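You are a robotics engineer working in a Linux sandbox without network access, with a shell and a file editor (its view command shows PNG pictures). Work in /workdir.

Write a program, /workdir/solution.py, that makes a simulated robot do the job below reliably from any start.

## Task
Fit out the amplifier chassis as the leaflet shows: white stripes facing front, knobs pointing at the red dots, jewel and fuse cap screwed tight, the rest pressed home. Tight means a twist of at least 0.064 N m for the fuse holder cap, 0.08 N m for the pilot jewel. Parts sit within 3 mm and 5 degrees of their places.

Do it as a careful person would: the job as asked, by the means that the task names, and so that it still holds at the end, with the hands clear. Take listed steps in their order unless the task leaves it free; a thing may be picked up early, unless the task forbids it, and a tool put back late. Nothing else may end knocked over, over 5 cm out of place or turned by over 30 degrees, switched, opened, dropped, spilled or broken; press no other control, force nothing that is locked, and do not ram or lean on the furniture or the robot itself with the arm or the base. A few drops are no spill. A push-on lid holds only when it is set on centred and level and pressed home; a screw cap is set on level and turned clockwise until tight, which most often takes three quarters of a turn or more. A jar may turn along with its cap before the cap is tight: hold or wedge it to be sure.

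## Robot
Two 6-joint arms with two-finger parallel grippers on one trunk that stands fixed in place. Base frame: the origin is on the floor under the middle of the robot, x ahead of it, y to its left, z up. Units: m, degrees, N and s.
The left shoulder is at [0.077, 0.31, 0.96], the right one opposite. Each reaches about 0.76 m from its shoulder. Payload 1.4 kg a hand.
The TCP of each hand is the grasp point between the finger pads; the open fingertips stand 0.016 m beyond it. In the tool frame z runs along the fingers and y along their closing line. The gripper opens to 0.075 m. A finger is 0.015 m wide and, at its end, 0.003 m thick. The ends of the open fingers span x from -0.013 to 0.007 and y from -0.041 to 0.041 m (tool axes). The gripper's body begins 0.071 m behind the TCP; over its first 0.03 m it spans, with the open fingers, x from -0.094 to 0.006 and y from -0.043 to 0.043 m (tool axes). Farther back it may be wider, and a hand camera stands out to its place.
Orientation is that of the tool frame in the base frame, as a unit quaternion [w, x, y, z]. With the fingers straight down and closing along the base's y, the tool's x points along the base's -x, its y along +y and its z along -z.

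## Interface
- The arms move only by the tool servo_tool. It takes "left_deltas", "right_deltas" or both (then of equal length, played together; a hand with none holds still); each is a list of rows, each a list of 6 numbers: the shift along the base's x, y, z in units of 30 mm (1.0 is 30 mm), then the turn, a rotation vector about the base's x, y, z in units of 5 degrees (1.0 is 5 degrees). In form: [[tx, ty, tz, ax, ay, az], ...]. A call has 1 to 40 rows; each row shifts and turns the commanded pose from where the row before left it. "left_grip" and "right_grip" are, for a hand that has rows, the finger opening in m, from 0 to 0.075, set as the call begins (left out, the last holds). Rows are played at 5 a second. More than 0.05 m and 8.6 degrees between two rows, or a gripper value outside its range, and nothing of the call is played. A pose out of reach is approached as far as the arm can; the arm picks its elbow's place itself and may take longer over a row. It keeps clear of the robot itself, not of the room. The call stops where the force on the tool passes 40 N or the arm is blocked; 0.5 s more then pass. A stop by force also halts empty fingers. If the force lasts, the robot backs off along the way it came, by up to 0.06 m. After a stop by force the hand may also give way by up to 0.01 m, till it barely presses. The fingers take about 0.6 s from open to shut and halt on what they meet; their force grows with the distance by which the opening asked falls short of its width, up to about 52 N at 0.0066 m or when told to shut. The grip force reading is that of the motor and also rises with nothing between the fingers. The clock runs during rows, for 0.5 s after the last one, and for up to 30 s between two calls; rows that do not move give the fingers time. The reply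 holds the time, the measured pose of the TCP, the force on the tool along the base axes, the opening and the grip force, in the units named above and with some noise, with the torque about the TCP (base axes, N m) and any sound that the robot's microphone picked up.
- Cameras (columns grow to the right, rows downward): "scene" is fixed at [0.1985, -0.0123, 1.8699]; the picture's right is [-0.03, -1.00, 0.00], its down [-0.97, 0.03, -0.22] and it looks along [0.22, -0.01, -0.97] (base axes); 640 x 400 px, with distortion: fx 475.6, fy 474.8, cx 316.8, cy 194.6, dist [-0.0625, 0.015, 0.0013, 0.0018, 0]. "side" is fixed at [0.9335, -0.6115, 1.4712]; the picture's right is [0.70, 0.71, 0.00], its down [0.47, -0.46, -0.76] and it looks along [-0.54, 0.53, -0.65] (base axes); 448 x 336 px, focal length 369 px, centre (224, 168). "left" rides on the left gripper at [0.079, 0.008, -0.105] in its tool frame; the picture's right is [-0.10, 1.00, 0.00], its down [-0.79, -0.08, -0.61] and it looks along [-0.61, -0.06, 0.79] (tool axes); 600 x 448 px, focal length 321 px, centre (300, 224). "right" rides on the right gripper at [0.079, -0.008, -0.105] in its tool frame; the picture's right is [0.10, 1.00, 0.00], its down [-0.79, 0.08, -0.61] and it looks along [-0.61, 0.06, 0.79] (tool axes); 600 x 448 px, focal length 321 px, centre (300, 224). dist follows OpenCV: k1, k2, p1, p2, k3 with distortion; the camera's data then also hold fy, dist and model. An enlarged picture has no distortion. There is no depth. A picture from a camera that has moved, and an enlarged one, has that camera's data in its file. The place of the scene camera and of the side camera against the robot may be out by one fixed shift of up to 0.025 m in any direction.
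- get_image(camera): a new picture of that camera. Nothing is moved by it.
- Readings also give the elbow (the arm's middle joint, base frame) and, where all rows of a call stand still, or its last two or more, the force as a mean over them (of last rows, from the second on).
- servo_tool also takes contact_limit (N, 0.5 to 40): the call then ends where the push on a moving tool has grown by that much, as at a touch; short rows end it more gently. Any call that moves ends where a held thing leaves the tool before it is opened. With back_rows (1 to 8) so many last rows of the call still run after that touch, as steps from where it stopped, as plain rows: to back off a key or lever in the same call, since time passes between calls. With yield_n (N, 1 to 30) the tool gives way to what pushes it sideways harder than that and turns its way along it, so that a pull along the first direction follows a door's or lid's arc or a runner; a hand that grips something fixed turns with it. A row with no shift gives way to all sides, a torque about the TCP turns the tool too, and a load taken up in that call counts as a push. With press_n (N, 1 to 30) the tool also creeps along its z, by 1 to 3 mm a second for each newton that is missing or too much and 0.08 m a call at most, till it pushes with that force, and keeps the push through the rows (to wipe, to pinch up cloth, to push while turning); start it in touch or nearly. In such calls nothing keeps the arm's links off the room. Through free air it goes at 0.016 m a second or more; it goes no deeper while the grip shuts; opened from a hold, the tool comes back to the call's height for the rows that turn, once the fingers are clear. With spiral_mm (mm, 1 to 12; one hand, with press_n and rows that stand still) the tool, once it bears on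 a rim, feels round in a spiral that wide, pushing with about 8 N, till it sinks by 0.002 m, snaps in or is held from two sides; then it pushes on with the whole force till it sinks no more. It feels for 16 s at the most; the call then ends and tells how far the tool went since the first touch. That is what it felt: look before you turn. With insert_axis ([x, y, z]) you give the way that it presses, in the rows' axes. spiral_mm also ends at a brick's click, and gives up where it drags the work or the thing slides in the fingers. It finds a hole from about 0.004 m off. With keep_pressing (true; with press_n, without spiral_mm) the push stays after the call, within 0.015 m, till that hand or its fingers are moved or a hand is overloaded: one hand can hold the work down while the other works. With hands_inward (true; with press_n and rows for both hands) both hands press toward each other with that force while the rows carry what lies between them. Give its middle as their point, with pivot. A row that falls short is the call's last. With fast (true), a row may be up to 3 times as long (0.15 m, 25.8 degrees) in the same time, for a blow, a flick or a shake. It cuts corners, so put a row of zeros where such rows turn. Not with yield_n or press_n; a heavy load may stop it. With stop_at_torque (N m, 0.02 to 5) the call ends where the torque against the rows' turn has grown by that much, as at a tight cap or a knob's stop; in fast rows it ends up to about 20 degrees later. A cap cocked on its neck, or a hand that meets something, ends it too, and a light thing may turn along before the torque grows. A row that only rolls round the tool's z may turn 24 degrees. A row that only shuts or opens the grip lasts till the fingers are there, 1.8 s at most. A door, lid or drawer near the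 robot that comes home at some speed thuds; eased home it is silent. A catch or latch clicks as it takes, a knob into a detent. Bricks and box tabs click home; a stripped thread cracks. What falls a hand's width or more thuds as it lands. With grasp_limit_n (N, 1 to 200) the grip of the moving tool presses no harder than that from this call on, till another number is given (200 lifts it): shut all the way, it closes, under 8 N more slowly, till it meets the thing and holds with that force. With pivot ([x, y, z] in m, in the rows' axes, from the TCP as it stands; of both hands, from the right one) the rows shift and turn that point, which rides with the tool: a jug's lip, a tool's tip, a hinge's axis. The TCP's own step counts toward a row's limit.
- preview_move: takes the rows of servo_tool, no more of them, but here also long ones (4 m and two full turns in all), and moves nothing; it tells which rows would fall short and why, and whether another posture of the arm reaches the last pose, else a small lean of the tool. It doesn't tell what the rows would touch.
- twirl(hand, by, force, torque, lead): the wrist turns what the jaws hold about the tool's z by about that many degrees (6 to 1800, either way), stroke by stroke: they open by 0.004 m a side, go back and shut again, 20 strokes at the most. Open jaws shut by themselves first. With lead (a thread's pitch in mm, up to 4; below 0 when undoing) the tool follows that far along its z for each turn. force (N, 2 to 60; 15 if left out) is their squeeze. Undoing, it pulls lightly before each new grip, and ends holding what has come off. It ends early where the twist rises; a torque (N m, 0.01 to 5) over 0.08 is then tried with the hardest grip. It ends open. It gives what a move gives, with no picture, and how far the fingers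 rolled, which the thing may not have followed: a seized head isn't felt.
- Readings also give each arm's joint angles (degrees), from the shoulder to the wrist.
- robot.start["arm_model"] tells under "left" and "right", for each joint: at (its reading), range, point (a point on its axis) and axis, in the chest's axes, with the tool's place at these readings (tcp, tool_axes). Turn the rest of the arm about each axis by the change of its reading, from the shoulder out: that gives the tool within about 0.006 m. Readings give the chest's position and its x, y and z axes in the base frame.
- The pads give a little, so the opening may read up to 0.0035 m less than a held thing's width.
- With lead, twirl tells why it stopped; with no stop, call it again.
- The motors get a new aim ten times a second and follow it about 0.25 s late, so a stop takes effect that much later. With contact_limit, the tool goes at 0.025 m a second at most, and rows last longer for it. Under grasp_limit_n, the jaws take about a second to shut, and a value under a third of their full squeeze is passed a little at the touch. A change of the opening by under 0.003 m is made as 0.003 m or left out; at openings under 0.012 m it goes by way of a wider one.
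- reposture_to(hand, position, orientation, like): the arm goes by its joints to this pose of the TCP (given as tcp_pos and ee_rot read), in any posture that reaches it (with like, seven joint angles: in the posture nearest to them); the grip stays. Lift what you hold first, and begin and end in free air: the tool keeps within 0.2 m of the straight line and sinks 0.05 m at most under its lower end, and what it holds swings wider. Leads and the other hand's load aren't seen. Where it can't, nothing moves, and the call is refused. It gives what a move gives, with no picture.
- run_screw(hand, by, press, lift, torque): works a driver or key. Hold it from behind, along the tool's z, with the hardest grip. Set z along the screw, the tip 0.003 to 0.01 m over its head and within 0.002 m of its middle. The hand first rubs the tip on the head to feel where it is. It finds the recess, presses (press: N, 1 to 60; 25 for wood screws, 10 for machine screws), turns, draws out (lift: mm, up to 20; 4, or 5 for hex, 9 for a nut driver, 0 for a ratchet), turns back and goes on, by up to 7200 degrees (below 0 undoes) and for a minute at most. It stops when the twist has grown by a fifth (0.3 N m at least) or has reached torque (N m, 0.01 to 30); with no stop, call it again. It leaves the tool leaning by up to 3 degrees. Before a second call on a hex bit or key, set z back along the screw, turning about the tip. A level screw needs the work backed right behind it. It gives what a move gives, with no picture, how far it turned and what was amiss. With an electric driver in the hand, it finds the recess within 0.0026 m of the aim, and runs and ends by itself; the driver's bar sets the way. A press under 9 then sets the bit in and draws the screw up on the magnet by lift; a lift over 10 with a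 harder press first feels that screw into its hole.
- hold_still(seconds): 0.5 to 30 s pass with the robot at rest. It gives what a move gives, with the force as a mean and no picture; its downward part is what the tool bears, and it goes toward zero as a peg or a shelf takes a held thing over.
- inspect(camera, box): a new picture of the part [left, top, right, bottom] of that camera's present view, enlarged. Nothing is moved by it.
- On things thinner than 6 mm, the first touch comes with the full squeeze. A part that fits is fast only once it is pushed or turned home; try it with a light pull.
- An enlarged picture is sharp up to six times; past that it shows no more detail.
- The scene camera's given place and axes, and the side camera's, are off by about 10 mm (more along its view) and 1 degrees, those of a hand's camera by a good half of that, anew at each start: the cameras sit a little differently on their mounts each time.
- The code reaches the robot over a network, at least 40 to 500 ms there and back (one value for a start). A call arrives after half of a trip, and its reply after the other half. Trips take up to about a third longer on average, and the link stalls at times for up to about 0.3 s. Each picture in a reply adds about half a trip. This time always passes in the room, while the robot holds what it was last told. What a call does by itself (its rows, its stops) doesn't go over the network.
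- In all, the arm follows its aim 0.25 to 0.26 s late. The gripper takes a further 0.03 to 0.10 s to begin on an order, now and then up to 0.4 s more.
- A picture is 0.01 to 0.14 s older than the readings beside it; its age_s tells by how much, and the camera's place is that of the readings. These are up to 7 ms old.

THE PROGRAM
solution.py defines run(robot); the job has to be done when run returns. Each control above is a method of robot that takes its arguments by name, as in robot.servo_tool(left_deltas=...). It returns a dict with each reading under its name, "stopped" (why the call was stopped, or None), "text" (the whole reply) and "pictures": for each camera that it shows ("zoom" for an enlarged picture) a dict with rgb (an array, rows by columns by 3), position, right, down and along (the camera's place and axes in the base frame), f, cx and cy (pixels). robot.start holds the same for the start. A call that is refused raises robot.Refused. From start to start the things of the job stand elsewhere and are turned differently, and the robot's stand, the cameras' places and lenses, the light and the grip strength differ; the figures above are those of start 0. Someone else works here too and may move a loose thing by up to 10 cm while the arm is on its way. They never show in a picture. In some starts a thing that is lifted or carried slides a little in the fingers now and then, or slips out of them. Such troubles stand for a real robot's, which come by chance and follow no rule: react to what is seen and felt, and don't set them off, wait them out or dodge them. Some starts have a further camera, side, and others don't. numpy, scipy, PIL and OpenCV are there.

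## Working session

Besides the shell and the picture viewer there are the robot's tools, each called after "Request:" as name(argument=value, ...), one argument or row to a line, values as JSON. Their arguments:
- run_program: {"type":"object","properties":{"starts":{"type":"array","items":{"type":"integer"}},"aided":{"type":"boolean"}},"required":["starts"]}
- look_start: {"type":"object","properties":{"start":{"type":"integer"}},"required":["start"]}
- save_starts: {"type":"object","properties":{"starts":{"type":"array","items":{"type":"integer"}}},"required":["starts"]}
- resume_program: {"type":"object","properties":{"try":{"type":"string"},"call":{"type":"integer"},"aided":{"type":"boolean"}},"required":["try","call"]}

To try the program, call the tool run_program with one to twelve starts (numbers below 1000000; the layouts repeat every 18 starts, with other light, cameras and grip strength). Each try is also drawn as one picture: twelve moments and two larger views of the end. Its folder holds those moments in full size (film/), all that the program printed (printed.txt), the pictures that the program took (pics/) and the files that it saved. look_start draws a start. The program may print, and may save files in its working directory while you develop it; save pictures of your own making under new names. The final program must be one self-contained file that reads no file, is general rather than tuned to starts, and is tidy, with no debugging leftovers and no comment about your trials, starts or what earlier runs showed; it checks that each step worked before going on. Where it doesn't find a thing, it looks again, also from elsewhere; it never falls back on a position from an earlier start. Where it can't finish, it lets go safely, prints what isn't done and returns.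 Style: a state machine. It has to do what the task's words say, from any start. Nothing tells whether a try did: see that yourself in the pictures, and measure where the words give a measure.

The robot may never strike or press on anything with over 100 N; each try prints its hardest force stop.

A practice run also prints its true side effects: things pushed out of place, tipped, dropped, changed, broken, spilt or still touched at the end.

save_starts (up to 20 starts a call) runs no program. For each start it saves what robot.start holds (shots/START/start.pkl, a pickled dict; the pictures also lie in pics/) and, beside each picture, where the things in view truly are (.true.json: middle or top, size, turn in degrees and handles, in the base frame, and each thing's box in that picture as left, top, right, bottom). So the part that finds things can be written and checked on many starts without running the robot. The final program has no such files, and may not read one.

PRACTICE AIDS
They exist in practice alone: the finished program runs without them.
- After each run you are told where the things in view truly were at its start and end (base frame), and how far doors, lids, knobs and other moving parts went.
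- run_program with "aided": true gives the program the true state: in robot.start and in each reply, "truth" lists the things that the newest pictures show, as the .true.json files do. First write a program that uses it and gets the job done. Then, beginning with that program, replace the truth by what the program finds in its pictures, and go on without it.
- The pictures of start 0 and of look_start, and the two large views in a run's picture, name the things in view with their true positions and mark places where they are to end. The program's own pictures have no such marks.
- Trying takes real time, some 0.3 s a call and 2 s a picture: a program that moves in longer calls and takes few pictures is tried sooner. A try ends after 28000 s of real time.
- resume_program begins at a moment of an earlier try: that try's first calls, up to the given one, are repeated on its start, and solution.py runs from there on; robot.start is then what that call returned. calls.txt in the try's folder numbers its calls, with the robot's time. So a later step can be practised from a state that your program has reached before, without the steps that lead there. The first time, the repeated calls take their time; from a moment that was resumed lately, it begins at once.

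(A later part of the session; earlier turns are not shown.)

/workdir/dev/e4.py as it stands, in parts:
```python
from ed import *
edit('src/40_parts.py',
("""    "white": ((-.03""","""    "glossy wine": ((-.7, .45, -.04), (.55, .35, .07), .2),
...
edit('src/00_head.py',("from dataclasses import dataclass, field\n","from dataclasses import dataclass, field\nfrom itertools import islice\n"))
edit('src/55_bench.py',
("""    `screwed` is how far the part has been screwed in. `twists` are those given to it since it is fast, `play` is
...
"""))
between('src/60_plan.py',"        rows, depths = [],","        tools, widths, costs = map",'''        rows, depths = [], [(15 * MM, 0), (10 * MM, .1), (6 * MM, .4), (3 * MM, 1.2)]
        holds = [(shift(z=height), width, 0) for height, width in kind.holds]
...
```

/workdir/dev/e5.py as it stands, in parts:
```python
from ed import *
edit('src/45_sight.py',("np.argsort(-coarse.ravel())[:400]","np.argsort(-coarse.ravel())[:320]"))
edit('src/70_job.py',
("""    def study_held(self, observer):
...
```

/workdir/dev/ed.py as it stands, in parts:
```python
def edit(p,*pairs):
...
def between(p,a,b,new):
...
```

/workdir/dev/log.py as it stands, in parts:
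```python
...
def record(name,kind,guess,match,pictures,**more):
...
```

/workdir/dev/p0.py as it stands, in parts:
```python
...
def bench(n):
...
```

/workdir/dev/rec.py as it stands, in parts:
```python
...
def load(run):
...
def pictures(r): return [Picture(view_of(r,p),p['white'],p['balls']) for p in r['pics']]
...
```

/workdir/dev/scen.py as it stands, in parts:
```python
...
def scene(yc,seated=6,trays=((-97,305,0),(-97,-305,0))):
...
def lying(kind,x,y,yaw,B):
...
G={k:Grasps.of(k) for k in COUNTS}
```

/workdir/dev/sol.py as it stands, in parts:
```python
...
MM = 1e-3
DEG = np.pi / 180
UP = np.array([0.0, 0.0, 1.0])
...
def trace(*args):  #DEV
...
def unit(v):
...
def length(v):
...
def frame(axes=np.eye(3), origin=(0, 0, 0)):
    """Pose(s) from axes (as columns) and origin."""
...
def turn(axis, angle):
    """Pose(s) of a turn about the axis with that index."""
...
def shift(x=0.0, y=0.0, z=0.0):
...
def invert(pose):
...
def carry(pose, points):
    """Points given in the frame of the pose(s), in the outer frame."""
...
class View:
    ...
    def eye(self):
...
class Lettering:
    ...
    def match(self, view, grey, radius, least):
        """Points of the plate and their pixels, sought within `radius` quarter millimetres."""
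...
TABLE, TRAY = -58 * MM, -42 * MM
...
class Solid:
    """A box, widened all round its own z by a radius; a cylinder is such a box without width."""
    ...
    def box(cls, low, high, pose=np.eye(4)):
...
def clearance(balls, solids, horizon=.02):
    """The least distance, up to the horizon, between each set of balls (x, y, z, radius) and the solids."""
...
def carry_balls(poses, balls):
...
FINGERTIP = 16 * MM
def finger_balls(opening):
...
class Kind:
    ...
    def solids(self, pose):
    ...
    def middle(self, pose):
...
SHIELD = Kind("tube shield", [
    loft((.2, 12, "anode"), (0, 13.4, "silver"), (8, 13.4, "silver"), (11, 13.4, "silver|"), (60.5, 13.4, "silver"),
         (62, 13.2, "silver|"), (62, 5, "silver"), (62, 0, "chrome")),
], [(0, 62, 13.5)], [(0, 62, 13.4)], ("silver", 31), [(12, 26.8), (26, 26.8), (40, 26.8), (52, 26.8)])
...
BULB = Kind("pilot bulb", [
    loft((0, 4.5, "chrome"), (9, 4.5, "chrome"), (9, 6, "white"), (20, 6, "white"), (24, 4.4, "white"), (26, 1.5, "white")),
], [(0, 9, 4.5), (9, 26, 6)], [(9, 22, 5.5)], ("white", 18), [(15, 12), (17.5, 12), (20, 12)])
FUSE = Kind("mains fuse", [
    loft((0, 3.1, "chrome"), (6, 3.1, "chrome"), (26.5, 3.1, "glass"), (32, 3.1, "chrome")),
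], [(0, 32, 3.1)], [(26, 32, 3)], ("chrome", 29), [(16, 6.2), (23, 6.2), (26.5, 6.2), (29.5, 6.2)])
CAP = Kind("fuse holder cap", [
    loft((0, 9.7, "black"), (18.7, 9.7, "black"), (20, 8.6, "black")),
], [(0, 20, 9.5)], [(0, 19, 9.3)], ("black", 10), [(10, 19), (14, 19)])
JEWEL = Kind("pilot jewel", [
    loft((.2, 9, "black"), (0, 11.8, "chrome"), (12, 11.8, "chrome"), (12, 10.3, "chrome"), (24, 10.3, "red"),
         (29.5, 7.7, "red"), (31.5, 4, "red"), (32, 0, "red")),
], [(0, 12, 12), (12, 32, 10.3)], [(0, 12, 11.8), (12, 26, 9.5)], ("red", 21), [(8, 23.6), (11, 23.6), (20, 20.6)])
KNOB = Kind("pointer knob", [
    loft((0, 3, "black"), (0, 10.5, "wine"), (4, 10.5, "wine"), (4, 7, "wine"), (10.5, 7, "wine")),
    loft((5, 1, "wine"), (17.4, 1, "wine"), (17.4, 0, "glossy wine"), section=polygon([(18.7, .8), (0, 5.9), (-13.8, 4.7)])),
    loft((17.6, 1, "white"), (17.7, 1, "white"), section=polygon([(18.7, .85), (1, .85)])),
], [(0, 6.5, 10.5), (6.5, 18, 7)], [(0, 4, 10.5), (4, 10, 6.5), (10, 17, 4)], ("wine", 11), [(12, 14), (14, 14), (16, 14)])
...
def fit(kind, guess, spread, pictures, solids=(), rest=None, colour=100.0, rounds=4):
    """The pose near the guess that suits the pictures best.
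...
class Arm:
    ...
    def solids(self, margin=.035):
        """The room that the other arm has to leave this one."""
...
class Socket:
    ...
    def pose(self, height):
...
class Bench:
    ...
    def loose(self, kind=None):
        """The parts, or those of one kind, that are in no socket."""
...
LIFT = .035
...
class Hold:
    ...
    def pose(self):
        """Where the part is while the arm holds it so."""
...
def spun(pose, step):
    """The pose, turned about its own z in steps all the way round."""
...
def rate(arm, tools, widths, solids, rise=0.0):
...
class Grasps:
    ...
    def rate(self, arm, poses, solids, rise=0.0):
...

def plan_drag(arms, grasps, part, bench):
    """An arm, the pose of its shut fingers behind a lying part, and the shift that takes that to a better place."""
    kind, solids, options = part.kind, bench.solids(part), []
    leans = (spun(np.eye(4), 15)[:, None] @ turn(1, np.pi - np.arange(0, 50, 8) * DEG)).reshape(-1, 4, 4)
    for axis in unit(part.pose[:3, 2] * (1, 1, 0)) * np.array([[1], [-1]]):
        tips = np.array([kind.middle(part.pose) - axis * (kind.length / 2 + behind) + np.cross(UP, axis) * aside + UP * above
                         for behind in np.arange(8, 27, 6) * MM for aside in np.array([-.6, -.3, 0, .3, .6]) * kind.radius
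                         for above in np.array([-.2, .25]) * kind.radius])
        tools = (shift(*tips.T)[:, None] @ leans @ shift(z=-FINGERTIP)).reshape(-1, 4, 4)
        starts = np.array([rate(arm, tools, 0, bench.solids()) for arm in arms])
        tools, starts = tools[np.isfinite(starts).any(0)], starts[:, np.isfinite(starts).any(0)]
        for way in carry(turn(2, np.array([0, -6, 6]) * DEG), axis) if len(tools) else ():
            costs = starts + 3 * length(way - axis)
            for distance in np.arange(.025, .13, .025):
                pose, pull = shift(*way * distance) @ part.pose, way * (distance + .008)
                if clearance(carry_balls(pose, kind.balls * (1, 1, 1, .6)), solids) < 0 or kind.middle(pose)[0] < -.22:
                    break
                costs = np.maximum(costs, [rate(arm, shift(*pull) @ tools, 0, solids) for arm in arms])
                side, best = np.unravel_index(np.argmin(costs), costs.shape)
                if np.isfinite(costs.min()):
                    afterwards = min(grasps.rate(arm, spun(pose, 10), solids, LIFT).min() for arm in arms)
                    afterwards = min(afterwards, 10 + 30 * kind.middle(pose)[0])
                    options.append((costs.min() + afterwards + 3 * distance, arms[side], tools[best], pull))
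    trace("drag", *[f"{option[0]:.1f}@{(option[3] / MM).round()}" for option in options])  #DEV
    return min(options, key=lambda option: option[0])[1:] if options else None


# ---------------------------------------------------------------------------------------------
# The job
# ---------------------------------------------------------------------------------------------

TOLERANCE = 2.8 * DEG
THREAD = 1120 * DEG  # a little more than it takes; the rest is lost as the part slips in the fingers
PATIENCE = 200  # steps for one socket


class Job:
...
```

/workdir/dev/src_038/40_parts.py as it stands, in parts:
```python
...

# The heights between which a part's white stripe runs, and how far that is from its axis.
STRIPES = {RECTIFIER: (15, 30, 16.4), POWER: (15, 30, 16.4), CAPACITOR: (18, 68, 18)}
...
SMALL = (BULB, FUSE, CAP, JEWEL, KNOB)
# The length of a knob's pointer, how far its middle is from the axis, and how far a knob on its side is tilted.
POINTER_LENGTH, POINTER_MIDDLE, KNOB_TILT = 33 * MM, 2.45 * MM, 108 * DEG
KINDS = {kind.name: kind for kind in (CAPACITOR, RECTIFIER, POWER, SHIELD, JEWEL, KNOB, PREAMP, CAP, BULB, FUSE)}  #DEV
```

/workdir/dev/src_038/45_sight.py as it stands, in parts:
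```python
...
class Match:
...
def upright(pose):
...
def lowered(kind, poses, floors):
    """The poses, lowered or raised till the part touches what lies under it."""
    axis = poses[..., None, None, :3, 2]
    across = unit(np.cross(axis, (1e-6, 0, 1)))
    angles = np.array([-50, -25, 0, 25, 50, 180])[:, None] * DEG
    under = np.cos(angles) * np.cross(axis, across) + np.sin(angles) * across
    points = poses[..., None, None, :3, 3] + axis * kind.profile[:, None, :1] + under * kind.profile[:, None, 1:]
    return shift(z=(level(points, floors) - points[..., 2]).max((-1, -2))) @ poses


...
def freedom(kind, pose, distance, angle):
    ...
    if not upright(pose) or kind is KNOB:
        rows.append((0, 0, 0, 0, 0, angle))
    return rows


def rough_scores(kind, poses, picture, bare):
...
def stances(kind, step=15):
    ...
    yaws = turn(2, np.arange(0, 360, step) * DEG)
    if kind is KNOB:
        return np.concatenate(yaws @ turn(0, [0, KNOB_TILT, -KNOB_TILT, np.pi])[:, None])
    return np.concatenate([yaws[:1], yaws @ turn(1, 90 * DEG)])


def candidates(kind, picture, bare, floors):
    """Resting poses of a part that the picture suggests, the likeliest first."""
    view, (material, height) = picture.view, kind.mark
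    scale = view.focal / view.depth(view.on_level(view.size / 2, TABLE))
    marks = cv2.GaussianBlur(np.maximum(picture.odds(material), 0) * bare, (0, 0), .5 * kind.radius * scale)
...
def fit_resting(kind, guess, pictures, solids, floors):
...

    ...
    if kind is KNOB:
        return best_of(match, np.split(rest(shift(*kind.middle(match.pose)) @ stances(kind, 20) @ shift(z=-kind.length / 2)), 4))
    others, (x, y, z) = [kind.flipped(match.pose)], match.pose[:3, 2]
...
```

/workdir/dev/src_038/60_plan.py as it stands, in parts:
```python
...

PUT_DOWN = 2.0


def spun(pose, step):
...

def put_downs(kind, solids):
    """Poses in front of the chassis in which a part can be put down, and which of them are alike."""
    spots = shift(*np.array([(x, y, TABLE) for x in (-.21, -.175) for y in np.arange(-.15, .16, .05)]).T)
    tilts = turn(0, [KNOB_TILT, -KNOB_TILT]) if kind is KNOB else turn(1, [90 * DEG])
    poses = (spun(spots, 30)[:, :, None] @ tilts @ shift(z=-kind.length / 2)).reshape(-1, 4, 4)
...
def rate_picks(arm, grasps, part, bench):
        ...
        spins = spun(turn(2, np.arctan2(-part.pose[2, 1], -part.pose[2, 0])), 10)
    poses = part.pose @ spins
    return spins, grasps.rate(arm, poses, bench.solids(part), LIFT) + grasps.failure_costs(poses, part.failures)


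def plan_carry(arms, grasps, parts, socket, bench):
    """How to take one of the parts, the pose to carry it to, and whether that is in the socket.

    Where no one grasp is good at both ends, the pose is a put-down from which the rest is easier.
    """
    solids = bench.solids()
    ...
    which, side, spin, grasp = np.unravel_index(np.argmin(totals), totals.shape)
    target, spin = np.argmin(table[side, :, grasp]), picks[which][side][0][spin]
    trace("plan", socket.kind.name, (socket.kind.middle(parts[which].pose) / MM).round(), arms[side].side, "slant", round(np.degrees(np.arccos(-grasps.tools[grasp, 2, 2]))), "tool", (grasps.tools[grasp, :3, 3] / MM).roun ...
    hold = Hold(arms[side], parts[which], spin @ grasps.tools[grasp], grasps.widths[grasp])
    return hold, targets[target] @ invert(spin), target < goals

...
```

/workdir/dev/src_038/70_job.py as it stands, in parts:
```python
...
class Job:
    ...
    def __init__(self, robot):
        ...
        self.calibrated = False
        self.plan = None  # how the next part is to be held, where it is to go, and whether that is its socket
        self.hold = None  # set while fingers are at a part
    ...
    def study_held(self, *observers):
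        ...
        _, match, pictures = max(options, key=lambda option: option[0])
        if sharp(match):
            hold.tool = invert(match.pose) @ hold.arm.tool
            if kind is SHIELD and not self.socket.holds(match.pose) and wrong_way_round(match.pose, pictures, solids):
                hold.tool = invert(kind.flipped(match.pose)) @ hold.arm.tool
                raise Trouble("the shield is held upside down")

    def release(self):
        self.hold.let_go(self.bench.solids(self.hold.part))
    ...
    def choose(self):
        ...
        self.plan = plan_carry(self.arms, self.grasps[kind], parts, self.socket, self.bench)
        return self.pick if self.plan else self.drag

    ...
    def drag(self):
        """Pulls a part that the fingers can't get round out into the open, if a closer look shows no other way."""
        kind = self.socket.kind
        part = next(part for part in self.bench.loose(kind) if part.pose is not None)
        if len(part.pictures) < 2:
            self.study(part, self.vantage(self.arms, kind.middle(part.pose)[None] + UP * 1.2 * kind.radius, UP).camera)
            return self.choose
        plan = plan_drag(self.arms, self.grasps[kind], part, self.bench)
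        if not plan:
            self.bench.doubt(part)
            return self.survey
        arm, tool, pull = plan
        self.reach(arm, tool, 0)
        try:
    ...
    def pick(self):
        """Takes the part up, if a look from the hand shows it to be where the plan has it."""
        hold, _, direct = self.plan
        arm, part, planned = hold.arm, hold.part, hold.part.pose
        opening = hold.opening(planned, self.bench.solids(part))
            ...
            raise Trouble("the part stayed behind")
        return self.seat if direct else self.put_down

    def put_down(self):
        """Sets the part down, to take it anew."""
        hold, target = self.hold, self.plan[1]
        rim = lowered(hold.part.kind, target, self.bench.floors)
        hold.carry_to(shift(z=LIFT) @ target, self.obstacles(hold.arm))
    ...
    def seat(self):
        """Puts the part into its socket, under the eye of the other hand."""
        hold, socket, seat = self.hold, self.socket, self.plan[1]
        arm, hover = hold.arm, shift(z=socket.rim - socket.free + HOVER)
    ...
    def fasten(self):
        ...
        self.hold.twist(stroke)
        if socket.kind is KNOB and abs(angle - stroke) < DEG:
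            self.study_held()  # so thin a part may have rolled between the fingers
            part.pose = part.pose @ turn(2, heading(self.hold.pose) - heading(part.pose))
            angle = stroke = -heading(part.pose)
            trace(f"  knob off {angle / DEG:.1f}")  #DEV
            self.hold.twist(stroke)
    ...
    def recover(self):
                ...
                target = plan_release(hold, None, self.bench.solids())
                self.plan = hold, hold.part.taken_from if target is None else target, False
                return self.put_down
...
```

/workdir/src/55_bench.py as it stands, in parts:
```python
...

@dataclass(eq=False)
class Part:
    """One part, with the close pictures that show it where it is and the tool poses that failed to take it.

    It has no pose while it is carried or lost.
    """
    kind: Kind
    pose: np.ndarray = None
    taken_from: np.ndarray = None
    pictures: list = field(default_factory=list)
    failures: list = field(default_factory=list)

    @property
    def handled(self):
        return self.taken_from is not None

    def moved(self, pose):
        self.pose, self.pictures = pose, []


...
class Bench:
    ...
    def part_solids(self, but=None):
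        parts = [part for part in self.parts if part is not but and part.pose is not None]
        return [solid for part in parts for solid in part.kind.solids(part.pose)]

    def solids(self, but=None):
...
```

View /workdir/dev/v/a.png

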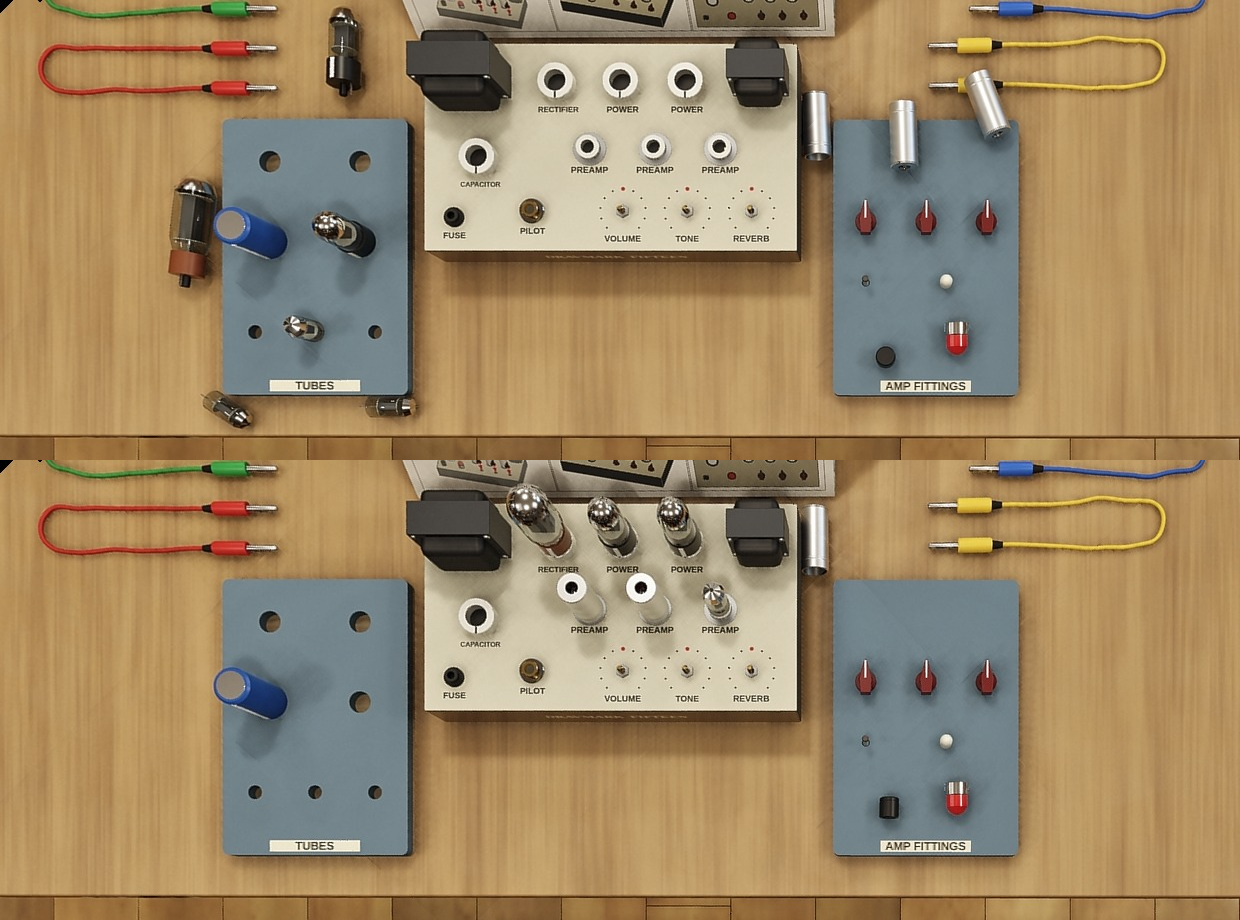

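```bash
cd /workdir/dev; export OMP_NUM_THREADS=1 OPENBLAS_NUM_THREADS=1; cat > dr1.py <<'E'
from scen import *
for yc in (.152,):
  for (x0,y0) in ((36,-198),(36,-194.5),(60,-194),(81,-194)):
    arms,B=scene(yc,8); part=B.loose(SHIELD)[0]; part.pose=lying(SHIELD,x0,y0,0,B)
    kind=SHIELD; solids=B.solids(part); axis=np.array([-1.,0,0])
    leans = (spun(np.eye(4), 15)[:, None] @ turn(1, np.pi - np.arange(0, 66, 6) * DEG)).reshape(-1, 4, 4)
    leans = (leans[:,None]@turn(2,np.arange(-90,91,15)*DEG)).reshape(-1,4,4)
    print('shield',x0,y0)
    for above in (-.2,.25,.5,.7):
        row=[]
        for behind in (5,8,14,20,26):
            tips=np.array([kind.middle(part.pose) - axis * (kind.length / 2 + behind*MM) + np.cross(UP, axis) * aside + UP * above*kind.radius for aside in np.array([-.6, -.3, 0, .3, .6]) * kind.radius])
            tools = (shift(*tips.T)[:, None] @ leans @ shift(z=-FINGERTIP)).reshape(-1, 4, 4)
            c=rate(arms[1],tools,0,B.solids()); i=np.argmin(c); n0=len(leans)
            c0=c.reshape(5,-1,13)[:,:,6].min()
            row.append(f'{c0:.1f}/{c[i]:.1f} z{tools[i,:3,2].round(2)} y{tools[i,:3,1].round(1)}')
        print(' above',above,' | '.join(r.split(' ')[0] for r in row),'  ',row[2])
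E
timeout 550 python3 dr1.py
```

```text
shield 36 -198
 above -0.2 inf/inf | inf/inf | inf/0.6 | 2.7/0.2 | inf/0.1    inf/0.6 z[ 0.53  0.53 -0.67] y[0.3 0.6 0.7]
 above 0.25 inf/inf | inf/3.0 | 1.1/0.3 | 0.8/0.1 | 0.7/0.1    1.1/0.3 z[ 0.57  0.57 -0.59] y[0.  0.7 0.7]
 above 0.5 inf/inf | 2.0/1.5 | 0.8/0.2 | 0.4/0.1 | 0.4/0.1    0.8/0.2 z[ 0.57  0.57 -0.59] y[0.  0.7 0.7]
 above 0.7 inf/1.7 | 1.7/0.7 | 0.5/0.1 | 0.2/0.1 | 0.3/0.1    0.5/0.1 z[ 0.4   0.7  -0.59] y[-0.8 -0.  -0.6]
shield 36 -194.5
 above -0.2 inf/inf | inf/inf | inf/0.6 | inf/0.2 | inf/0.1    inf/0.6 z[ 0.53  0.53 -0.67] y[0.3 0.6 0.7]
 above 0.25 inf/inf | inf/inf | 1.4/0.3 | 0.8/0.1 | 0.8/0.1    1.4/0.3 z[ 0.57  0.57 -0.59] y[0.  0.7 0.7]
 above 0.5 inf/inf | 2.1/1.5 | 0.9/0.2 | 0.4/0.1 | 0.4/0.1    0.9/0.2 z[ 0.57  0.57 -0.59] y[0.  0.7 0.7]
 above 0.7 inf/1.7 | 1.7/0.7 | 0.5/0.1 | 0.2/0.1 | 0.3/0.1    0.5/0.1 z[ 0.4   0.7  -0.59] y[-0.8 -0.  -0.6]
shield 60 -194
 above -0.2 inf/inf | inf/inf | inf/1.1 | inf/0.3 | inf/0.2    inf/1.1 z[ 0.57  0.57 -0.59] y[0.2 0.6 0.8]
 above 0.25 inf/inf | inf/inf | 2.0/0.4 | 1.9/0.2 | 1.8/0.1    2.0/0.4 z[ 0.57  0.57 -0.59] y[0.  0.7 0.7]
 above 0.5 inf/inf | inf/2.5 | 1.5/0.3 | 1.0/0.2 | 1.3/0.1    1.5/0.3 z[ 0.57  0.57 -0.59] y[0.  0.7 0.7]
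 above 0.7 inf/2.3 | inf/1.1 | 1.1/0.2 | 0.7/0.1 | 1.1/0.1    1.1/0.2 z[ 0.43  0.75 -0.5 ] y[-0.8  0.  -0.6]
shield 81 -194
 above -0.2 inf/inf | inf/inf | inf/1.2 | inf/inf | inf/inf    inf/1.2 z[ 0.61  0.61 -0.5 ] y[0.4 0.4 0.9]
 above 0.25 inf/inf | inf/inf | inf/0.7 | inf/inf | inf/inf    inf/0.7 z[ 0.61  0.61 -0.5 ] y[0.2 0.5 0.8]
 above 0.5 inf/inf | inf/3.4 | inf/0.6 | inf/inf | inf/inf    inf/0.6 z[ 0.7   0.4  -0.59] y[0.  0.8 0.6]
 above 0.7 inf/2.3 | inf/1.6 | inf/0.4 | inf/1.6 | inf/inf    inf/0.4 z[ 0.7   0.4  -0.59] y[0.  0.8 0.6]
```

```bash
cd /workdir/dev; export OMP_NUM_THREADS=1 OPENBLAS_NUM_THREADS=1; python3 - <<'E'
from ed import *
between('src/60_plan.py','def plan_drag(','',
'''def plan_drag(arms, grasps, part, bench):
    """The cost of pulling a lying part along its axis to a better place and of taking it there.

    With that come the arm, the pose of its shut fingers behind the part, and the shift they make; or None.
    """
    kind, solids, options = part.kind, bench.solids(part), []
    low, high = (-np.pi, 0, -np.pi / 2, 6 * MM, -.6, -.2), (np.pi, 62 * DEG, np.pi / 2, 26 * MM, .6, .6)
    yaw, lean, roll, behind, aside, above = np.random.default_rng(0).uniform(low, high, (30000, 6)).T
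    ends = turn(2, yaw) @ turn(1, np.pi - lean) @ turn(2, roll) @ shift(z=-FINGERTIP)
    ends = shift(-behind - kind.length / 2, aside * kind.radius, above * kind.radius) @ ends
    for axis in unit(part.pose[:3, 2] * (1, 1, 0)) * np.array([[1], [-1]]):
        across = np.cross(UP, axis)
        tools = frame(np.c_[axis, across, UP], kind.middle(part.pose)) @ ends
        costs = np.array([rate(arm, tools, 0, bench.solids()) for arm in arms]) + 2 * (aside ** 2 + np.maximum(above, 0) ** 2) + lean / 2
        tools, costs = tools[np.isfinite(costs).any(0)], costs[:, np.isfinite(costs).any(0)]
        gaps = np.arange(0, .031, .003)
        touch = clearance(carry_balls(shift(*np.outer(gaps, axis).T)[:, None] @ tools, finger_balls(0)), kind.solids(part.pose)) < 0
        gaps, costs = gaps[touch.argmax(0)], np.where(touch.any(0), costs, np.inf)
        ways = carry(turn(2, np.array([0, -5, 5]) * DEG), axis)
        costs = np.repeat(costs[:, None], len(ways), 1) + 3 * length(ways - axis)[:, None]
        for distance in np.arange(.02, .15, .02):
            poses = shift(*(axis * distance + np.outer([-5 * MM, 0, 5 * MM], across)).T) @ part.pose
            poses = poses[clearance(carry_balls(poses, kind.balls * (1, 1, 1, .7)), solids) > 0]
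            pulls = ways[:, None] * (distance + gaps)[:, None]
            costs = np.maximum(costs, [rate(arm, shift(*np.moveaxis(pulls, -1, 0)) @ tools, 0, solids) for arm in arms])
            if not len(poses) or kind.middle(poses[0])[0] < -.22 or not np.isfinite(costs).any():
                break
            side, way, best = np.unravel_index(np.argmin(costs), costs.shape)
            afterwards = max(min(grasps.rate(arm, spun(pose, 10), solids, LIFT).min() for arm in arms) for pose in poses)
            afterwards = min(afterwards, 10 + 30 * kind.middle(poses[0])[0])
            options.append((costs.min() + afterwards + 3 * distance, arms[side], tools[best], pulls[way, best]))
    trace("drag", *[f"{option[0]:.1f}@{(option[3] / MM).round()}" for option in options])  #DEV
    return min(options, key=lambda option: option[0], default=None)


''')
E
cd ..; python3 dev/build.py log.py >/dev/null; cd dev; cat > dr2.py <<'E'
from scen import *
sol.trace=lambda *a:print('   ',*a)
import sol as S
for yc,x0,y0,yaw in ((.152,36,-198,3),(.152,36,-194.5,0),(.152,60,-194,0),(.152,81,-194,0),(.05,18,-198,2),(.05,-10,-194,0)):
    arms,B=scene(yc,8); part=B.loose(SHIELD)[0]; part.pose=lying(SHIELD,x0,y0,yaw,B)
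    for k,y in zip(B.loose(KNOB),(-245,-305,-365)): k.pose=shift(-.06,y*MM,TRAY)
    B.loose(JEWEL)[0].pose=lying(JEWEL,-175,-335,0,B); B.loose(CAP)[0].pose=shift(-.195,-.265,TRAY)
    B.loose(FUSE)[0].pose=B.trays[1]@shift(-.0254,.06,.005); B.loose(BULB)[0].pose=B.trays[1]@shift(-.0254,-.02,.007)
    t=time.time(); print(yc,x0,y0,'pick',min(rate_picks(a,G[SHIELD],part,B)[1].min() for a in arms))
    p=plan_drag(arms,G[SHIELD],part,B)
    if p: print('  ->',round(p[0],1),p[1].side,'tip',(carry(p[2],(0,0,FINGERTIP))/MM).round(),'z',p[2][:3,2].round(2),'y',p[2][:3,1].round(2),(p[3]/MM).round(),f'{time.time()-t:.1f}s')
E
timeout 550 python3 dr2.py | cut -c1-330
```

```text
0.152 36 -198 pick inf
    drag 12.1@[29.  2.  0.] 12.8@[49.  3.  0.] 13.5@[75.  4.  0.] 11.3@[-26.  -1.   0.] 10.8@[-46.  -2.   0.] 3.6@[-66.  -3.   0.] 2.7@[-92.  -5.   0.] 3.5@[-106.   -6.    0.] 3.9@[-126.   -7.    0.] 3.7@[-152.   -8.    0.]
  -> 2.7 right tip [  88. -196.  -39.] z [ 0.31  0.74 -0.6 ] y [-0.85 -0.07 -0.53] [-92.  -5.   0.] 1.1s
0.152 36 -194.5 pick inf
    drag 12.0@[41.  0.  0.] 12.7@[49.  0.  0.] 13.4@[69.  0.  0.] 11.3@[-26.   0.   0.] 10.8@[-46.   0.   0.] 3.9@[-66.   0.   0.] 3.1@[-86.   0.   0.] 3.2@[-112.    0.    0.] 2.6@[-132.    0.    0.] 3.0@[-149.    0.    0.]
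  -> 2.6 right tip [  91. -198.  -41.] z [ 0.51  0.4  -0.76] y [0.6  0.47 0.65] [-132.    0.    0.] 1.1s
0.152 60 -194 pick inf
    drag 12.8@[29.  0.  0.] 12.1@[-26.   0.   0.] 11.6@[-46.   0.   0.] 11.0@[-66.   0.   0.] 10.7@[-86.   0.   0.] 3.2@[-106.    0.    0.] 3.8@[-126.    0.    0.] 3.5@[-146.    0.    0.]
  -> 3.2 right tip [ 113. -195.  -41.] z [ 0.56  0.62 -0.55] y [0.14 0.58 0.8 ] [-106.    0.    0.] 0.8s
0.152 81 -194 pick inf
    drag 14.9@[-23.   0.   0.] 14.3@[-43.   0.   0.] 13.8@[-63.   0.   0.] 13.2@[-83.   0.   0.] 12.7@[-103.    0.    0.] 5.0@[-123.    0.    0.] 5.5@[-143.    0.    0.]
  -> 5.0 right tip [ 126. -200.  -37.] z [ 0.67  0.31 -0.68] y [0.43 0.58 0.69] [-123.    0.    0.] 0.6s
0.05 18 -198 pick inf
    drag 11.4@[35.  1.  0.] 12.2@[55.  2.  0.] 12.9@[78.  3.  0.] 10.5@[-29.  -1.   0.] 3.2@[-49.  -2.   0.] 2.7@[-69.  -2.   0.] 2.8@[-89.  -3.   0.] 1.9@[-109.   -4.    0.] 2.1@[-129.   -5.    0.] 2.4@[-149.   -5.    0.]
  -> 1.9 right tip [  72. -195.  -45.] z [ 0.47  0.47 -0.75] y [0.08 0.82 0.56] [-109.   -4.    0.] 1.3s
0.05 -10 -194 pick 1.4158167649781255
    drag 10.5@[35.  0.  0.] 11.2@[55.  0.  0.] 11.9@[75.  0.  0.] 12.6@[89.  0.  0.] 13.3@[109.   0.   0.] 1.7@[-29.   0.   0.] 1.7@[-49.   0.   0.] 1.8@[-69.   0.   0.] 1.7@[-89.   0.   0.] 1.9@[-109.    0.    0.] 2.0@[-129.    0.    0.] 1.8@[-149.    0.    0.]
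  -> 1.7 right tip [  45. -194.  -45.] z [ 0.44  0.31 -0.84] y [0.51 0.69 0.52] [-89.   0.   0.] 1.8s
```

```bash
cd /workdir/dev; export OMP_NUM_THREADS=1 OPENBLAS_NUM_THREADS=1; grep -n -E 'plan|drag' mock.py drops.py | cut -c1-220; python3 - <<'E'
from ed import *
edit('src/60_plan.py',
('''def put_downs(kind, solids):''','''@dataclass
class Plan:
    """How a part is to be held, where it is to go, whether that is in its socket, and what taking it up costs."""
    hold: Hold
    target: np.ndarray
    direct: bool = False
    cost: float = 0.0


def put_downs(kind, solids):'''),
('''    """How to take one of the parts, the pose to carry it to, and whether that is in the socket.

    Where no one grasp is good at both ends, the pose is a put-down from which the rest is easier.
''','''    """The best plan for one of the parts, if there is any.

    Where no one grasp is good at both ends, it leads to a put-down from which the rest is easier.
'''),
('''    target, spin = np.argmin(table[side, :, grasp]), picks[which][side][0][spin]
''','''    target, cost, spin = np.argmin(table[side, :, grasp]), starts[which, side, spin, grasp], picks[which][side][0][spin]
'''),
('''    return hold, targets[target] @ invert(spin), target < goals''','''    return Plan(hold, targets[target] @ invert(spin), target < goals, cost)'''),
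('''    poses = part.pose @ spins
    return spins, grasps.rate(arm, poses, bench.solids(part), LIFT) + grasps.failure_costs(poses, part.failures)
''','''    poses = part.pose @ spins
    costs = grasps.rate(arm, poses, bench.solids(part), LIFT) + grasps.failure_costs(poses, part.failures)
    rows, columns = np.nonzero(np.isfinite(costs))
    fingers = carry_balls(poses[rows] @ grasps.tools[columns], finger_balls(grasps.widths[columns] + 10 * MM))
    neighbours = [solid for other in bench.loose() if other is not part for solid in other.solids]
    costs[rows, columns] += np.exp(-np.maximum(clearance(fingers, neighbours), 0) / (4 * MM))
    return spins, costs
'''),
('''    kind, solids, options = part.kind, bench.solids(part), []
    low, high''','''    if upright(part.pose):
        return None
    kind, solids, options = part.kind, bench.solids(part), []
    low, high'''),
('kind.solids(part.pose)) < 0','part.solids) < 0'),
('''PUT_DOWN = 2.0
''','''PUT_DOWN = 2.0
RISKY = 3.8  # from here on it may be better to drag a part elsewhere before it is taken up
'''))
edit('src/55_bench.py',
('''    def moved(self, pose):
        self.pose, self.pictures = pose, []
''','''    @property
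    def solids(self):
        return [] if self.pose is None else self.kind.solids(self.pose)

    def moved(self, pose):
        self.pose, self.pictures = pose, []
'''),
('''        parts = [part for part in self.parts if part is not but and part.pose is not None]
        return [solid for part in parts for solid in part.kind.solids(part.pose)]
''','''        return [solid for part in self.parts if part is not but for solid in part.solids]
'''))
edit('src/70_job.py',
("  # how the next part is to be held, where it is to go, and whether that is its socket",""),
("        return self.pick if self.plan else self.drag","        return self.pick if self.plan and self.plan.cost < RISKY else self.drag"),
('''        """Pulls a part that the fingers can't get round out into the open, if a closer look shows no other way."""
        kind = self.socket.kind
        part = next(part for part in self.bench.loose(kind) if part.pose is not None)
''','''        """Pulls a part that the fingers can hardly get round out of its corner, if a closer look shows no better way."""
        kind = self.socket.kind
        part = self.plan.hold.part if self.plan else next(part for part in self.bench.loose(kind) if part.pose is not None)
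'''),
('''        plan = plan_drag(self.arms, self.grasps[kind], part, self.bench)
        if not plan:
            self.bench.doubt(part)
            return self.survey
        arm, tool, pull = plan
''','''        drag = plan_drag(self.arms, self.grasps[kind], part, self.bench)
        if self.plan and (not drag or drag[0] > self.plan.cost):
            return self.pick
        if not drag:
            self.bench.doubt(part)
            return self.survey
        _, arm, tool, pull = drag
'''),
("        hold, _, direct = self.plan\n","        hold = self.plan.hold\n"),
("self.seat if direct else","self.seat if self.plan.direct else"),
("self.hold, self.plan[1]\n        rim","self.hold, self.plan.target\n        rim"),
("self.socket, self.plan[1]","self.socket, self.plan.target"),
("self.plan = hold, hold.part.taken_from if target is None else target, False","self.plan = Plan(hold, hold.part.taken_from if target is None else target)"),
('''        if sharp(match):
            hold.tool = invert(match.pose) @ hold.arm.tool
''','''        if sharp(match):
            stripe = stripe_turn(kind, match.pose, pictures[0], solids) if kind in STRIPES and hold.part is self.socket.part else None
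            hold.tool = invert(match.pose @ turn(2, stripe if stripe and abs(stripe) < 12 * DEG else 0)) @ hold.arm.tool
'''),
('''        if socket.kind is KNOB and abs(angle - stroke) < DEG:
            self.study_held()  # so thin a part may have rolled between the fingers
''','''        if abs(angle - stroke) < DEG and (socket.kind is KNOB or socket.kind in STRIPES and abs(angle) < 8 * DEG):
            self.study_held()  # the part may have rolled as the fingers shut
'''),
('"  knob off','"  held off'),
)
edit('src/40_parts.py',
('''# The heights between which''','''KNOB.bulk.append(Solid.box((-13.8, -5, 5), (18.7, 5, 17.6)))  # its pointer

# The heights between which'''),
)
edit('src/45_sight.py',
('''    axis = poses[..., None, None, :3, 2]
    across = unit(np.cross(axis, (1e-6, 0, 1)))
    angles = np.array([-50, -25, 0, 25, 50, 180])[:, None] * DEG
    under = np.cos(angles) * np.cross(axis, across) + np.sin(angles) * across
    points = poses[..., None, None, :3, 3] + axis * kind.profile[:, None, :1] + under * kind.profile[:, None, 1:]
''','''    if kind is KNOB:
        points = carry(poses, kind.edges[kind.edges[:, 12] > 0, :3])[..., None, :]
    else:
        axis = poses[..., None, None, :3, 2]
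        across = unit(np.cross(axis, (1e-6, 0, 1)))
        angles = np.array([-50, -25, 0, 25, 50, 180])[:, None] * DEG
        under = np.cos(angles) * np.cross(axis, across) + np.sin(angles) * across
        points = poses[..., None, None, :3, 3] + axis * kind.profile[:, None, :1] + under * kind.profile[:, None, 1:]
'''),
('''        rows.append((0, 0, 0, 0, 0, angle))
    return rows''','''        rows.append((0, 0, 0, 0, 0, angle))
    if not upright(pose) and kind is KNOB:
        rows.append((0, 0, 0, *pose[:3, 2] * .6 * angle))
    return rows'''),
('''        return np.concatenate(yaws @ turn(0, [0, KNOB_TILT, -KNOB_TILT, np.pi])[:, None])''',
 '''        return np.concatenate(yaws @ KNOB_STANCES[:, None])'''),
('''        return best_of(match, np.split(rest(shift(*kind.middle(match.pose)) @ stances(kind, 20) @ shift(z=-kind.length / 2)), 4))''',
 '''        others = rest(shift(*kind.middle(match.pose)) @ stances(kind, 20) @ shift(z=-kind.length / 2))
        return best_of(match, np.split(others, len(KNOB_STANCES)))'''))
edit('src/40_parts.py',
('''# The length of a knob's pointer, how far its middle is from the axis, and how far a knob on its side is tilted.
POINTER_LENGTH, POINTER_MIDDLE, KNOB_TILT = 33 * MM, 2.45 * MM, 108 * DEG
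''','''# The length of a knob's pointer, and how far its middle is from the axis.
POINTER_LENGTH, POINTER_MIDDLE = 33 * MM, 2.45 * MM
# How a knob can rest: on either side, on its foot, on its head, on its tail, or on its tail and its skirt.
KNOB_STANCES = np.concatenate([turn(0, np.array([108, -108, 0, 180]) * DEG), turn(1, np.array([-90, -56]) * DEG)])
'''))
edit('src/60_plan.py',("turn(0, [KNOB_TILT, -KNOB_TILT]) if","KNOB_STANCES[:2] if"))
E
cd ..; python3 dev/build.py log.py >/dev/null; cd dev; python3 - <<'E'
from scen import *
print(np.round(-KNOB_STANCES[:,2,:3],2), len(G[KNOB].tools), (KNOB.edges[:,12]>0).sum())
print(lowered(KNOB,KNOB_STANCES,[])[:,2,3]/MM+58)
KNOB.bulk.pop(); print(len(Grasps.of(KNOB).tools))
E
```

```text
mock.py:56:    pd=sol.plan_drag
mock.py:57:    def drag(arms,g,part,b):
mock.py:61:    sol.plan_drag=drag
mock.py:72:    sol.plan_drag=pd
[[-0.   -0.95  0.31]
 [-0.    0.95  0.31]
 [-0.   -0.   -1.  ]
 [-0.   -0.    1.  ]
 [-1.   -0.   -0.  ]
 [-0.83 -0.   -0.56]] 1244 274
[11.126 11.126  0.    17.7   13.8    8.645]
1244
```

```bash
cd /workdir/dev; export OMP_NUM_THREADS=1 OPENBLAS_NUM_THREADS=1; sed -n 50,75p mock.py | cut -c1-200; python3 - <<'E'
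from ed import *
edit('src/70_job.py',
('''            stripe = stripe_turn(kind, match.pose, pictures[0], solids) if kind in STRIPES and hold.part is self.socket.part else None
            hold.tool = invert(match.pose @ turn(2, stripe if stripe and abs(stripe) < 12 * DEG else 0)) @ hold.arm.tool
''','''            hold.tool = invert(match.pose) @ hold.arm.tool
'''),
('''    def release(self):''','''    def study_stripe(self):
        """Corrects the hold by a small turn, if the camera of that hand shows the stripe a little off."""
        hold, kind, solids = self.hold, self.hold.part.kind, self.bench.solids(self.hold.part)
        picture = self.close_up(hold.arm.camera, kind, hold.pose)
        match = fit(kind, hold.pose, np.diag([2 * MM] * 3 + [1.5 * DEG] * 2 + [0]), [picture], solids, colour=30, rounds=5)
        record("stripe", kind, hold.pose, match, [picture], solids=solids)  #DEV
        stripe = stripe_turn(kind, match.pose, picture, solids)
        if sharp(match) and stripe and abs(stripe) < 12 * DEG:
            hold.tool = turn(2, -stripe) @ hold.tool

    def release(self):'''),
('''            self.study_held()  # the part may have rolled as the fingers shut
''','''            study = self.study_held if socket.kind is KNOB else self.study_stripe
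            study()  # the part may have rolled as the fingers shut
'''))
edit('dev/mock.py',('r[2]','r[3]'))
E
cd ..; python3 dev/build.py log.py >/dev/null; cd dev; cat > seen.py <<'E'
from rec import *
import json
rows=[]
for d in sorted(glob.glob('/workdir/runs/03[458]_start*')):
    run=os.path.basename(d); R=load(run)
    for a,b in zip(R,R[1:]):
        if a['name']=='refit' and b['name']=='seen':
            m,s=a['match'],b['match']
            pl=lambda m:m['share']>.3 and m['edges']>.08 and m['edges']+.3*m['colours']>.2
            if not pl(s): print(run,b['n'],a['kind'],len(a['pics']),(a['K'].middle(m['pose'])/MM).round(),'match e%.2f c%.2f'%(m['edges'],m['colours']),pl(m),'seen e%.2f c%.2f s%.2f'%(s['edges'],s['colours'],s['share']))
E
python3 seen.py | cut -c1-170 | head -80
```

```text
    B.trays=BN[n]['trays']; B.parts=[Part(KINDS[k],p) for k,p in BN[n]['parts']]; B.find_clutter(Picture(small(s['table'],.625),s['white']))
    B.find_trays=B.find_clutter=lambda p:None; mem={}
    def update(p):
        for part in B.loose():
            if part.pose is None and part in mem: part.moved(mem.pop(part))
    B.update=update
    pd=sol.plan_drag
    def drag(arms,g,part,b):
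        r=pd(arms,g,part,b)
        if r: mem[part]=shift(*r[2]*.92)@part.pose
        return r
    sol.plan_drag=drag
    good=lambda p:Match(p,1,.5,.5,1)
    sol.fit=lambda kind,g,*a,**k:good(g); B.refit=lambda part,pics:good(part.pose); B.search=lambda *a:None
    seen={}
    def st(kind,pose,*a):
        if J.socket not in seen: seen[J.socket]=1; a=rng.uniform(-3.1,3.1); return wrap(a-heading(pose)) if abs(a)<1.2 else None
        seen[J.socket]+=1; return 0 if seen[J.socket]>2 else rng.uniform(-1,1)
    sol.stripe_turn=st; sol.wrong_way_round=lambda *a:False
    t0=time.process_time()
    try: J.run()
    except Exception: log.append('!!'+traceback.format_exc()[-500:])
    sol.plan_drag=pd
    T=collections.Counter(); last=None
    for l in log:
        if l.startswith('=='):
034_start100 708 tube shield 2 [ -62. -194.  -44.] match e0.37 c0.59 True seen e0.67 c0.68 s0.27
034_start101 136 power tube 1 [-281. -374.  -42.] match e0.07 c0.20 False seen e0.07 c0.21 s1.00
034_start101 163 power tube 1 [-264. -368.  -30.] match e0.08 c0.26 False seen e0.08 c0.29 s1.00
034_start101 284 power tube 1 [-281. -374.  -42.] match e0.06 c0.21 False seen e0.06 c0.21 s1.00
034_start101 293 power tube 2 [-194. -111.  -42.] match e0.03 c-0.23 False seen e0.01 c-0.67 s1.00
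034_start101 303 power tube 1 [-264. -368.  -30.] match e0.07 c0.27 False seen e0.08 c0.29 s1.00
034_start101 312 power tube 2 [-195. -110.  -42.] match e0.03 c-0.25 False seen e0.01 c-0.67 s1.00
034_start101 322 power tube 1 [-264. -368.  -29.] match e0.08 c0.27 False seen e0.08 c0.28 s0.99
034_start101 331 power tube 2 [-197. -110.  -41.] match e0.04 c-0.29 False seen e0.01 c-0.69 s1.00
034_start101 341 power tube 1 [-281. -373.  -42.] match e0.07 c0.22 False seen e0.07 c0.21 s1.00
034_start101 350 power tube 2 [-191. -111.  -42.] match e0.03 c-0.26 False seen e0.01 c-0.67 s1.00
034_start101 360 power tube 1 [-281. -373.  -42.] match e0.06 c0.21 False seen e0.06 c0.20 s1.00
034_start101 369 power tube 2 [-195. -109.  -42.] match e0.03 c-0.28 False seen e0.01 c-0.71 s1.00
034_start101 379 power tube 1 [-265. -369.  -32.] match e0.05 c0.30 False seen e0.06 c0.26 s1.00
034_start101 386 power tube 1 [-192. -113.  -41.] match e0.09 c1.00 True seen e0.08 c1.00 s0.31
034_start101 388 power tube 2 [-193. -112.  -42.] match e0.03 c-0.24 False seen e0.01 c-0.66 s1.00
034_start101 398 power tube 1 [-264. -368.  -29.] match e0.07 c0.27 False seen e0.08 c0.28 s0.99
034_start101 407 power tube 2 [-201. -114.  -42.] match e0.03 c-0.25 False seen e0.01 c-0.67 s1.00
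034_start101 417 power tube 1 [-267. -372.  -39.] match e0.06 c0.29 False seen e0.06 c0.25 s0.99
034_start101 426 power tube 2 [-194. -112.  -41.] match e0.03 c-0.25 False seen e0.01 c-0.67 s1.00
034_start101 436 power tube 1 [-280. -372.  -42.] match e0.06 c0.21 False seen e0.06 c0.22 s1.00
034_start101 445 power tube 2 [-195. -109.  -42.] match e0.03 c-0.25 False seen e0.01 c-0.67 s1.00
034_start101 455 power tube 1 [-268. -372.  -40.] match e0.07 c0.26 False seen e0.07 c0.24 s0.98
034_start101 464 power tube 2 [-193. -109.  -42.] match e0.03 c-0.26 False seen e0.01 c-0.67 s1.00
034_start101 474 power tube 1 [-281. -373.  -42.] match e0.06 c0.23 False seen e0.06 c0.21 s1.00
034_start101 481 power tube 1 [-194. -111.  -42.] match e0.09 c1.00 True seen e0.09 c0.99 s0.30
034_start101 483 power tube 2 [-194. -111.  -42.] match e0.03 c-0.27 False seen e0.01 c-0.67 s1.00
034_start101 493 power tube 1 [-281. -373.  -42.] match e0.06 c0.21 False seen e0.06 c0.22 s1.00
034_start102 507 preamp tube 2 [-286.  290.  -47.] match e0.08 c0.26 False seen e0.09 c-0.38 s1.00
034_start102 517 preamp tube 1 [ 49. -85.  28.] match e0.07 c0.65 False seen e0.07 c0.68 s0.94
034_start102 540 preamp tube 2 [-280.  296.  -48.] match e0.06 c0.44 False seen e0.04 c-0.31 s1.00
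034_start102 572 preamp tube 2 [-287.  293.  -46.] match e0.06 c0.54 False seen e0.06 c-0.20 s1.00
034_start102 584 preamp tube 1 [-87. 258. -14.] match e0.09 c0.05 False seen e0.09 c0.05 s1.00
034_start102 603 preamp tube 2 [-286.  290.  -47.] match e0.07 c0.25 False seen e0.10 c-0.40 s1.00
034_start102 633 preamp tube 2 [-287.  290.  -47.] match e0.08 c0.24 False seen e0.11 c-0.40 s1.00
034_start105 60 rectifier tube 2 [-195.  425.  -35.] match e0.17 c0.12 True seen e0.03 c-0.45 s1.00
034_start109 483 tube shield 2 [  30. -226.  -27.] match e0.17 c0.16 True seen e0.00 c-0.32 s1.00
034_start110 410 preamp tube 2 [-207.  101.  -48.] match e0.20 c-0.07 False seen e0.00 c-0.53 s1.00
034_start111 498 tube shield 2 [  20. -282.  -28.] match e0.10 c0.39 True seen e0.01 c-0.14 s1.00
035_start114 86 rectifier tube 2 [-211.   98.  -39.] match e0.16 c0.05 False seen e0.03 c-0.48 s1.00
035_start117 252 power tube 2 [-96. 216. -28.] match e0.04 c0.40 False seen e0.06 c0.25 s1.00
035_start117 264 power tube 2 [-95. 204.  12.] match e0.07 c0.47 False seen e0.07 c0.44 s1.00
035_start117 276 power tube 2 [-97. 209.  -9.] match e0.04 c0.59 False seen e0.05 c0.49 s0.96
035_start117 290 power tube 2 [-94. 199.   8.] match e0.05 c0.46 False seen e0.06 c0.50 s1.00
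035_start117 300 power tube 1 [-77. 197. -42.] match e0.12 c0.21 False seen e0.14 c0.19 s0.93
035_start117 308 power tube 1 [-96. 196. -14.] match e0.07 c0.92 False seen e0.07 c0.94 s0.94
035_start117 316 power tube 1 [-94. 195.  13.] match e0.07 c0.55 False seen e0.08 c0.50 s0.99
035_start117 332 power tube 2 [-103.  206.  -29.] match e0.03 c0.53 False seen e0.06 c0.33 s0.91
035_start117 360 power tube 1 [ 219. -684.  -14.] match e0.04 c0.97 False seen e0.06 c0.96 s1.00
035_start117 397 power tube 1 [-83. 251. -26.] match e0.06 c0.94 False seen e0.06 c0.94 s0.34
035_start117 399 power tube 2 [-92. 239. -24.] match e0.04 c0.17 False seen e0.05 c-0.06 s1.00
035_start118 415 preamp tube 2 [-210.    2.  -47.] match e0.19 c-0.06 False seen e0.01 c-0.51 s1.00
035_start121 1071 pointer knob 2 [ -62. -365.  -33.] match e0.13 c0.17 False seen e0.01 c-0.95 s1.00
035_start122 188 power tube 2 [-104.  242.    2.] match e0.10 c0.63 True seen e0.03 c0.69 s0.99
035_start122 198 power tube 1 [-93. 264. -26.] match e0.06 c0.32 False seen e0.07 c0.34 s1.00
035_start123 452 tube shield 2 [  -7. -309.  -11.] match e0.19 c0.19 True seen e0.18 c0.03 s1.00
035_start123 463 tube shield 2 [  16. -267.  -28.] match e0.15 c0.43 True seen e0.10 c0.29 s1.00
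038_start128 1243 pointer knob 2 [ -72. -308.  -32.] match e0.15 c0.34 True seen e0.12 c0.00 s1.00
038_start128 1255 pointer knob 2 [117. 398. -49.] match e0.13 c0.14 False seen e0.07 c-0.06 s0.99
038_start128 1267 pointer knob 2 [ 71. 399. -48.] match e0.10 c0.15 False seen e0.12 c0.12 s1.00
038_start128 1302 pointer knob 2 [ -73. -316.  -33.] match e0.05 c-0.17 False seen e0.00 c-0.93 s1.00
038_start128 1362 pointer knob 2 [-174. -151.  -48.] match e0.18 c0.41 True seen e0.12 c-0.00 s1.00
038_start128 1414 pointer knob 2 [ 76. 398. -48.] match e0.17 c0.34 True seen e0.12 c0.26 s0.93
038_start128 1426 pointer knob 2 [-174. -152.  -49.] match e0.21 c0.32 True seen e0.11 c-0.22 s1.00
038_start128 1518 pointer knob 2 [ 76. 398. -48.] match e0.17 c0.34 True seen e0.12 c0.25 s0.93
038_start128 1530 pointer knob 2 [-176. -155.  -49.] match e0.17 c0.35 True seen e0.07 c-0.01 s1.00
038_start128 1544 pointer knob 2 [-171. -156.  -48.] match e0.09 c0.40 True seen e0.08 c0.16 s1.00
038_start128 1665 pointer knob 2 [-174. -152.  -49.] match e0.18 c0.34 True seen e0.12 c-0.30 s1.00
038_start128 1677 pointer knob 2 [ 51. 397. -49.] match e0.09 c0.34 False seen e0.14 c0.09 s0.82
038_start128 1689 pointer knob 2 [ 55. 400. -49.] match e0.11 c0.25 False seen e0.07 c0.08 s0.91
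038_start128 1701 pointer knob 2 [ 55. 400. -49.] match e0.12 c0.22 False seen e0.05 c0.08 s0.89
038_start128 1713 pointer knob 2 [ 54. 396. -49.] match e0.10 c0.24 False seen e0.09 c0.12 s0.84
038_start128 1725 pointer knob 2 [ 55. 400. -49.] match e0.12 c0.23 False seen e0.10 c0.19 s0.81
038_start128 1737 pointer knob 2 [ 54. 399. -49.] match e0.13 c0.27 True seen e0.04 c0.08 s0.90
038_start128 1749 pointer knob 2 [ 54. 399. -49.] match e0.11 c0.24 False seen e0.03 c0.09 s0.89
038_start129 726 tube shield 1 [  50. -199.  -27.] match e0.06 c0.36 False seen e0.07 c0.35 s1.00
038_start129 756 tube shield 1 [14. -2. 31.] match e0.04 c0.54 False seen e0.04 c0.54 s0.83
038_start129 807 tube shield 1 [  51. -197.  -27.] match e0.07 c0.37 False seen e0.08 c0.34 s1.00
038_start129 907 tube shield 1 [ 8. 60. 31.] match e0.02 c0.69 False seen e0.02 c0.72 s1.00
038_start129 926 tube shield 2 [ 25. -63.  31.] match e0.17 c0.30 True seen e0.44 c0.00 s0.02
```

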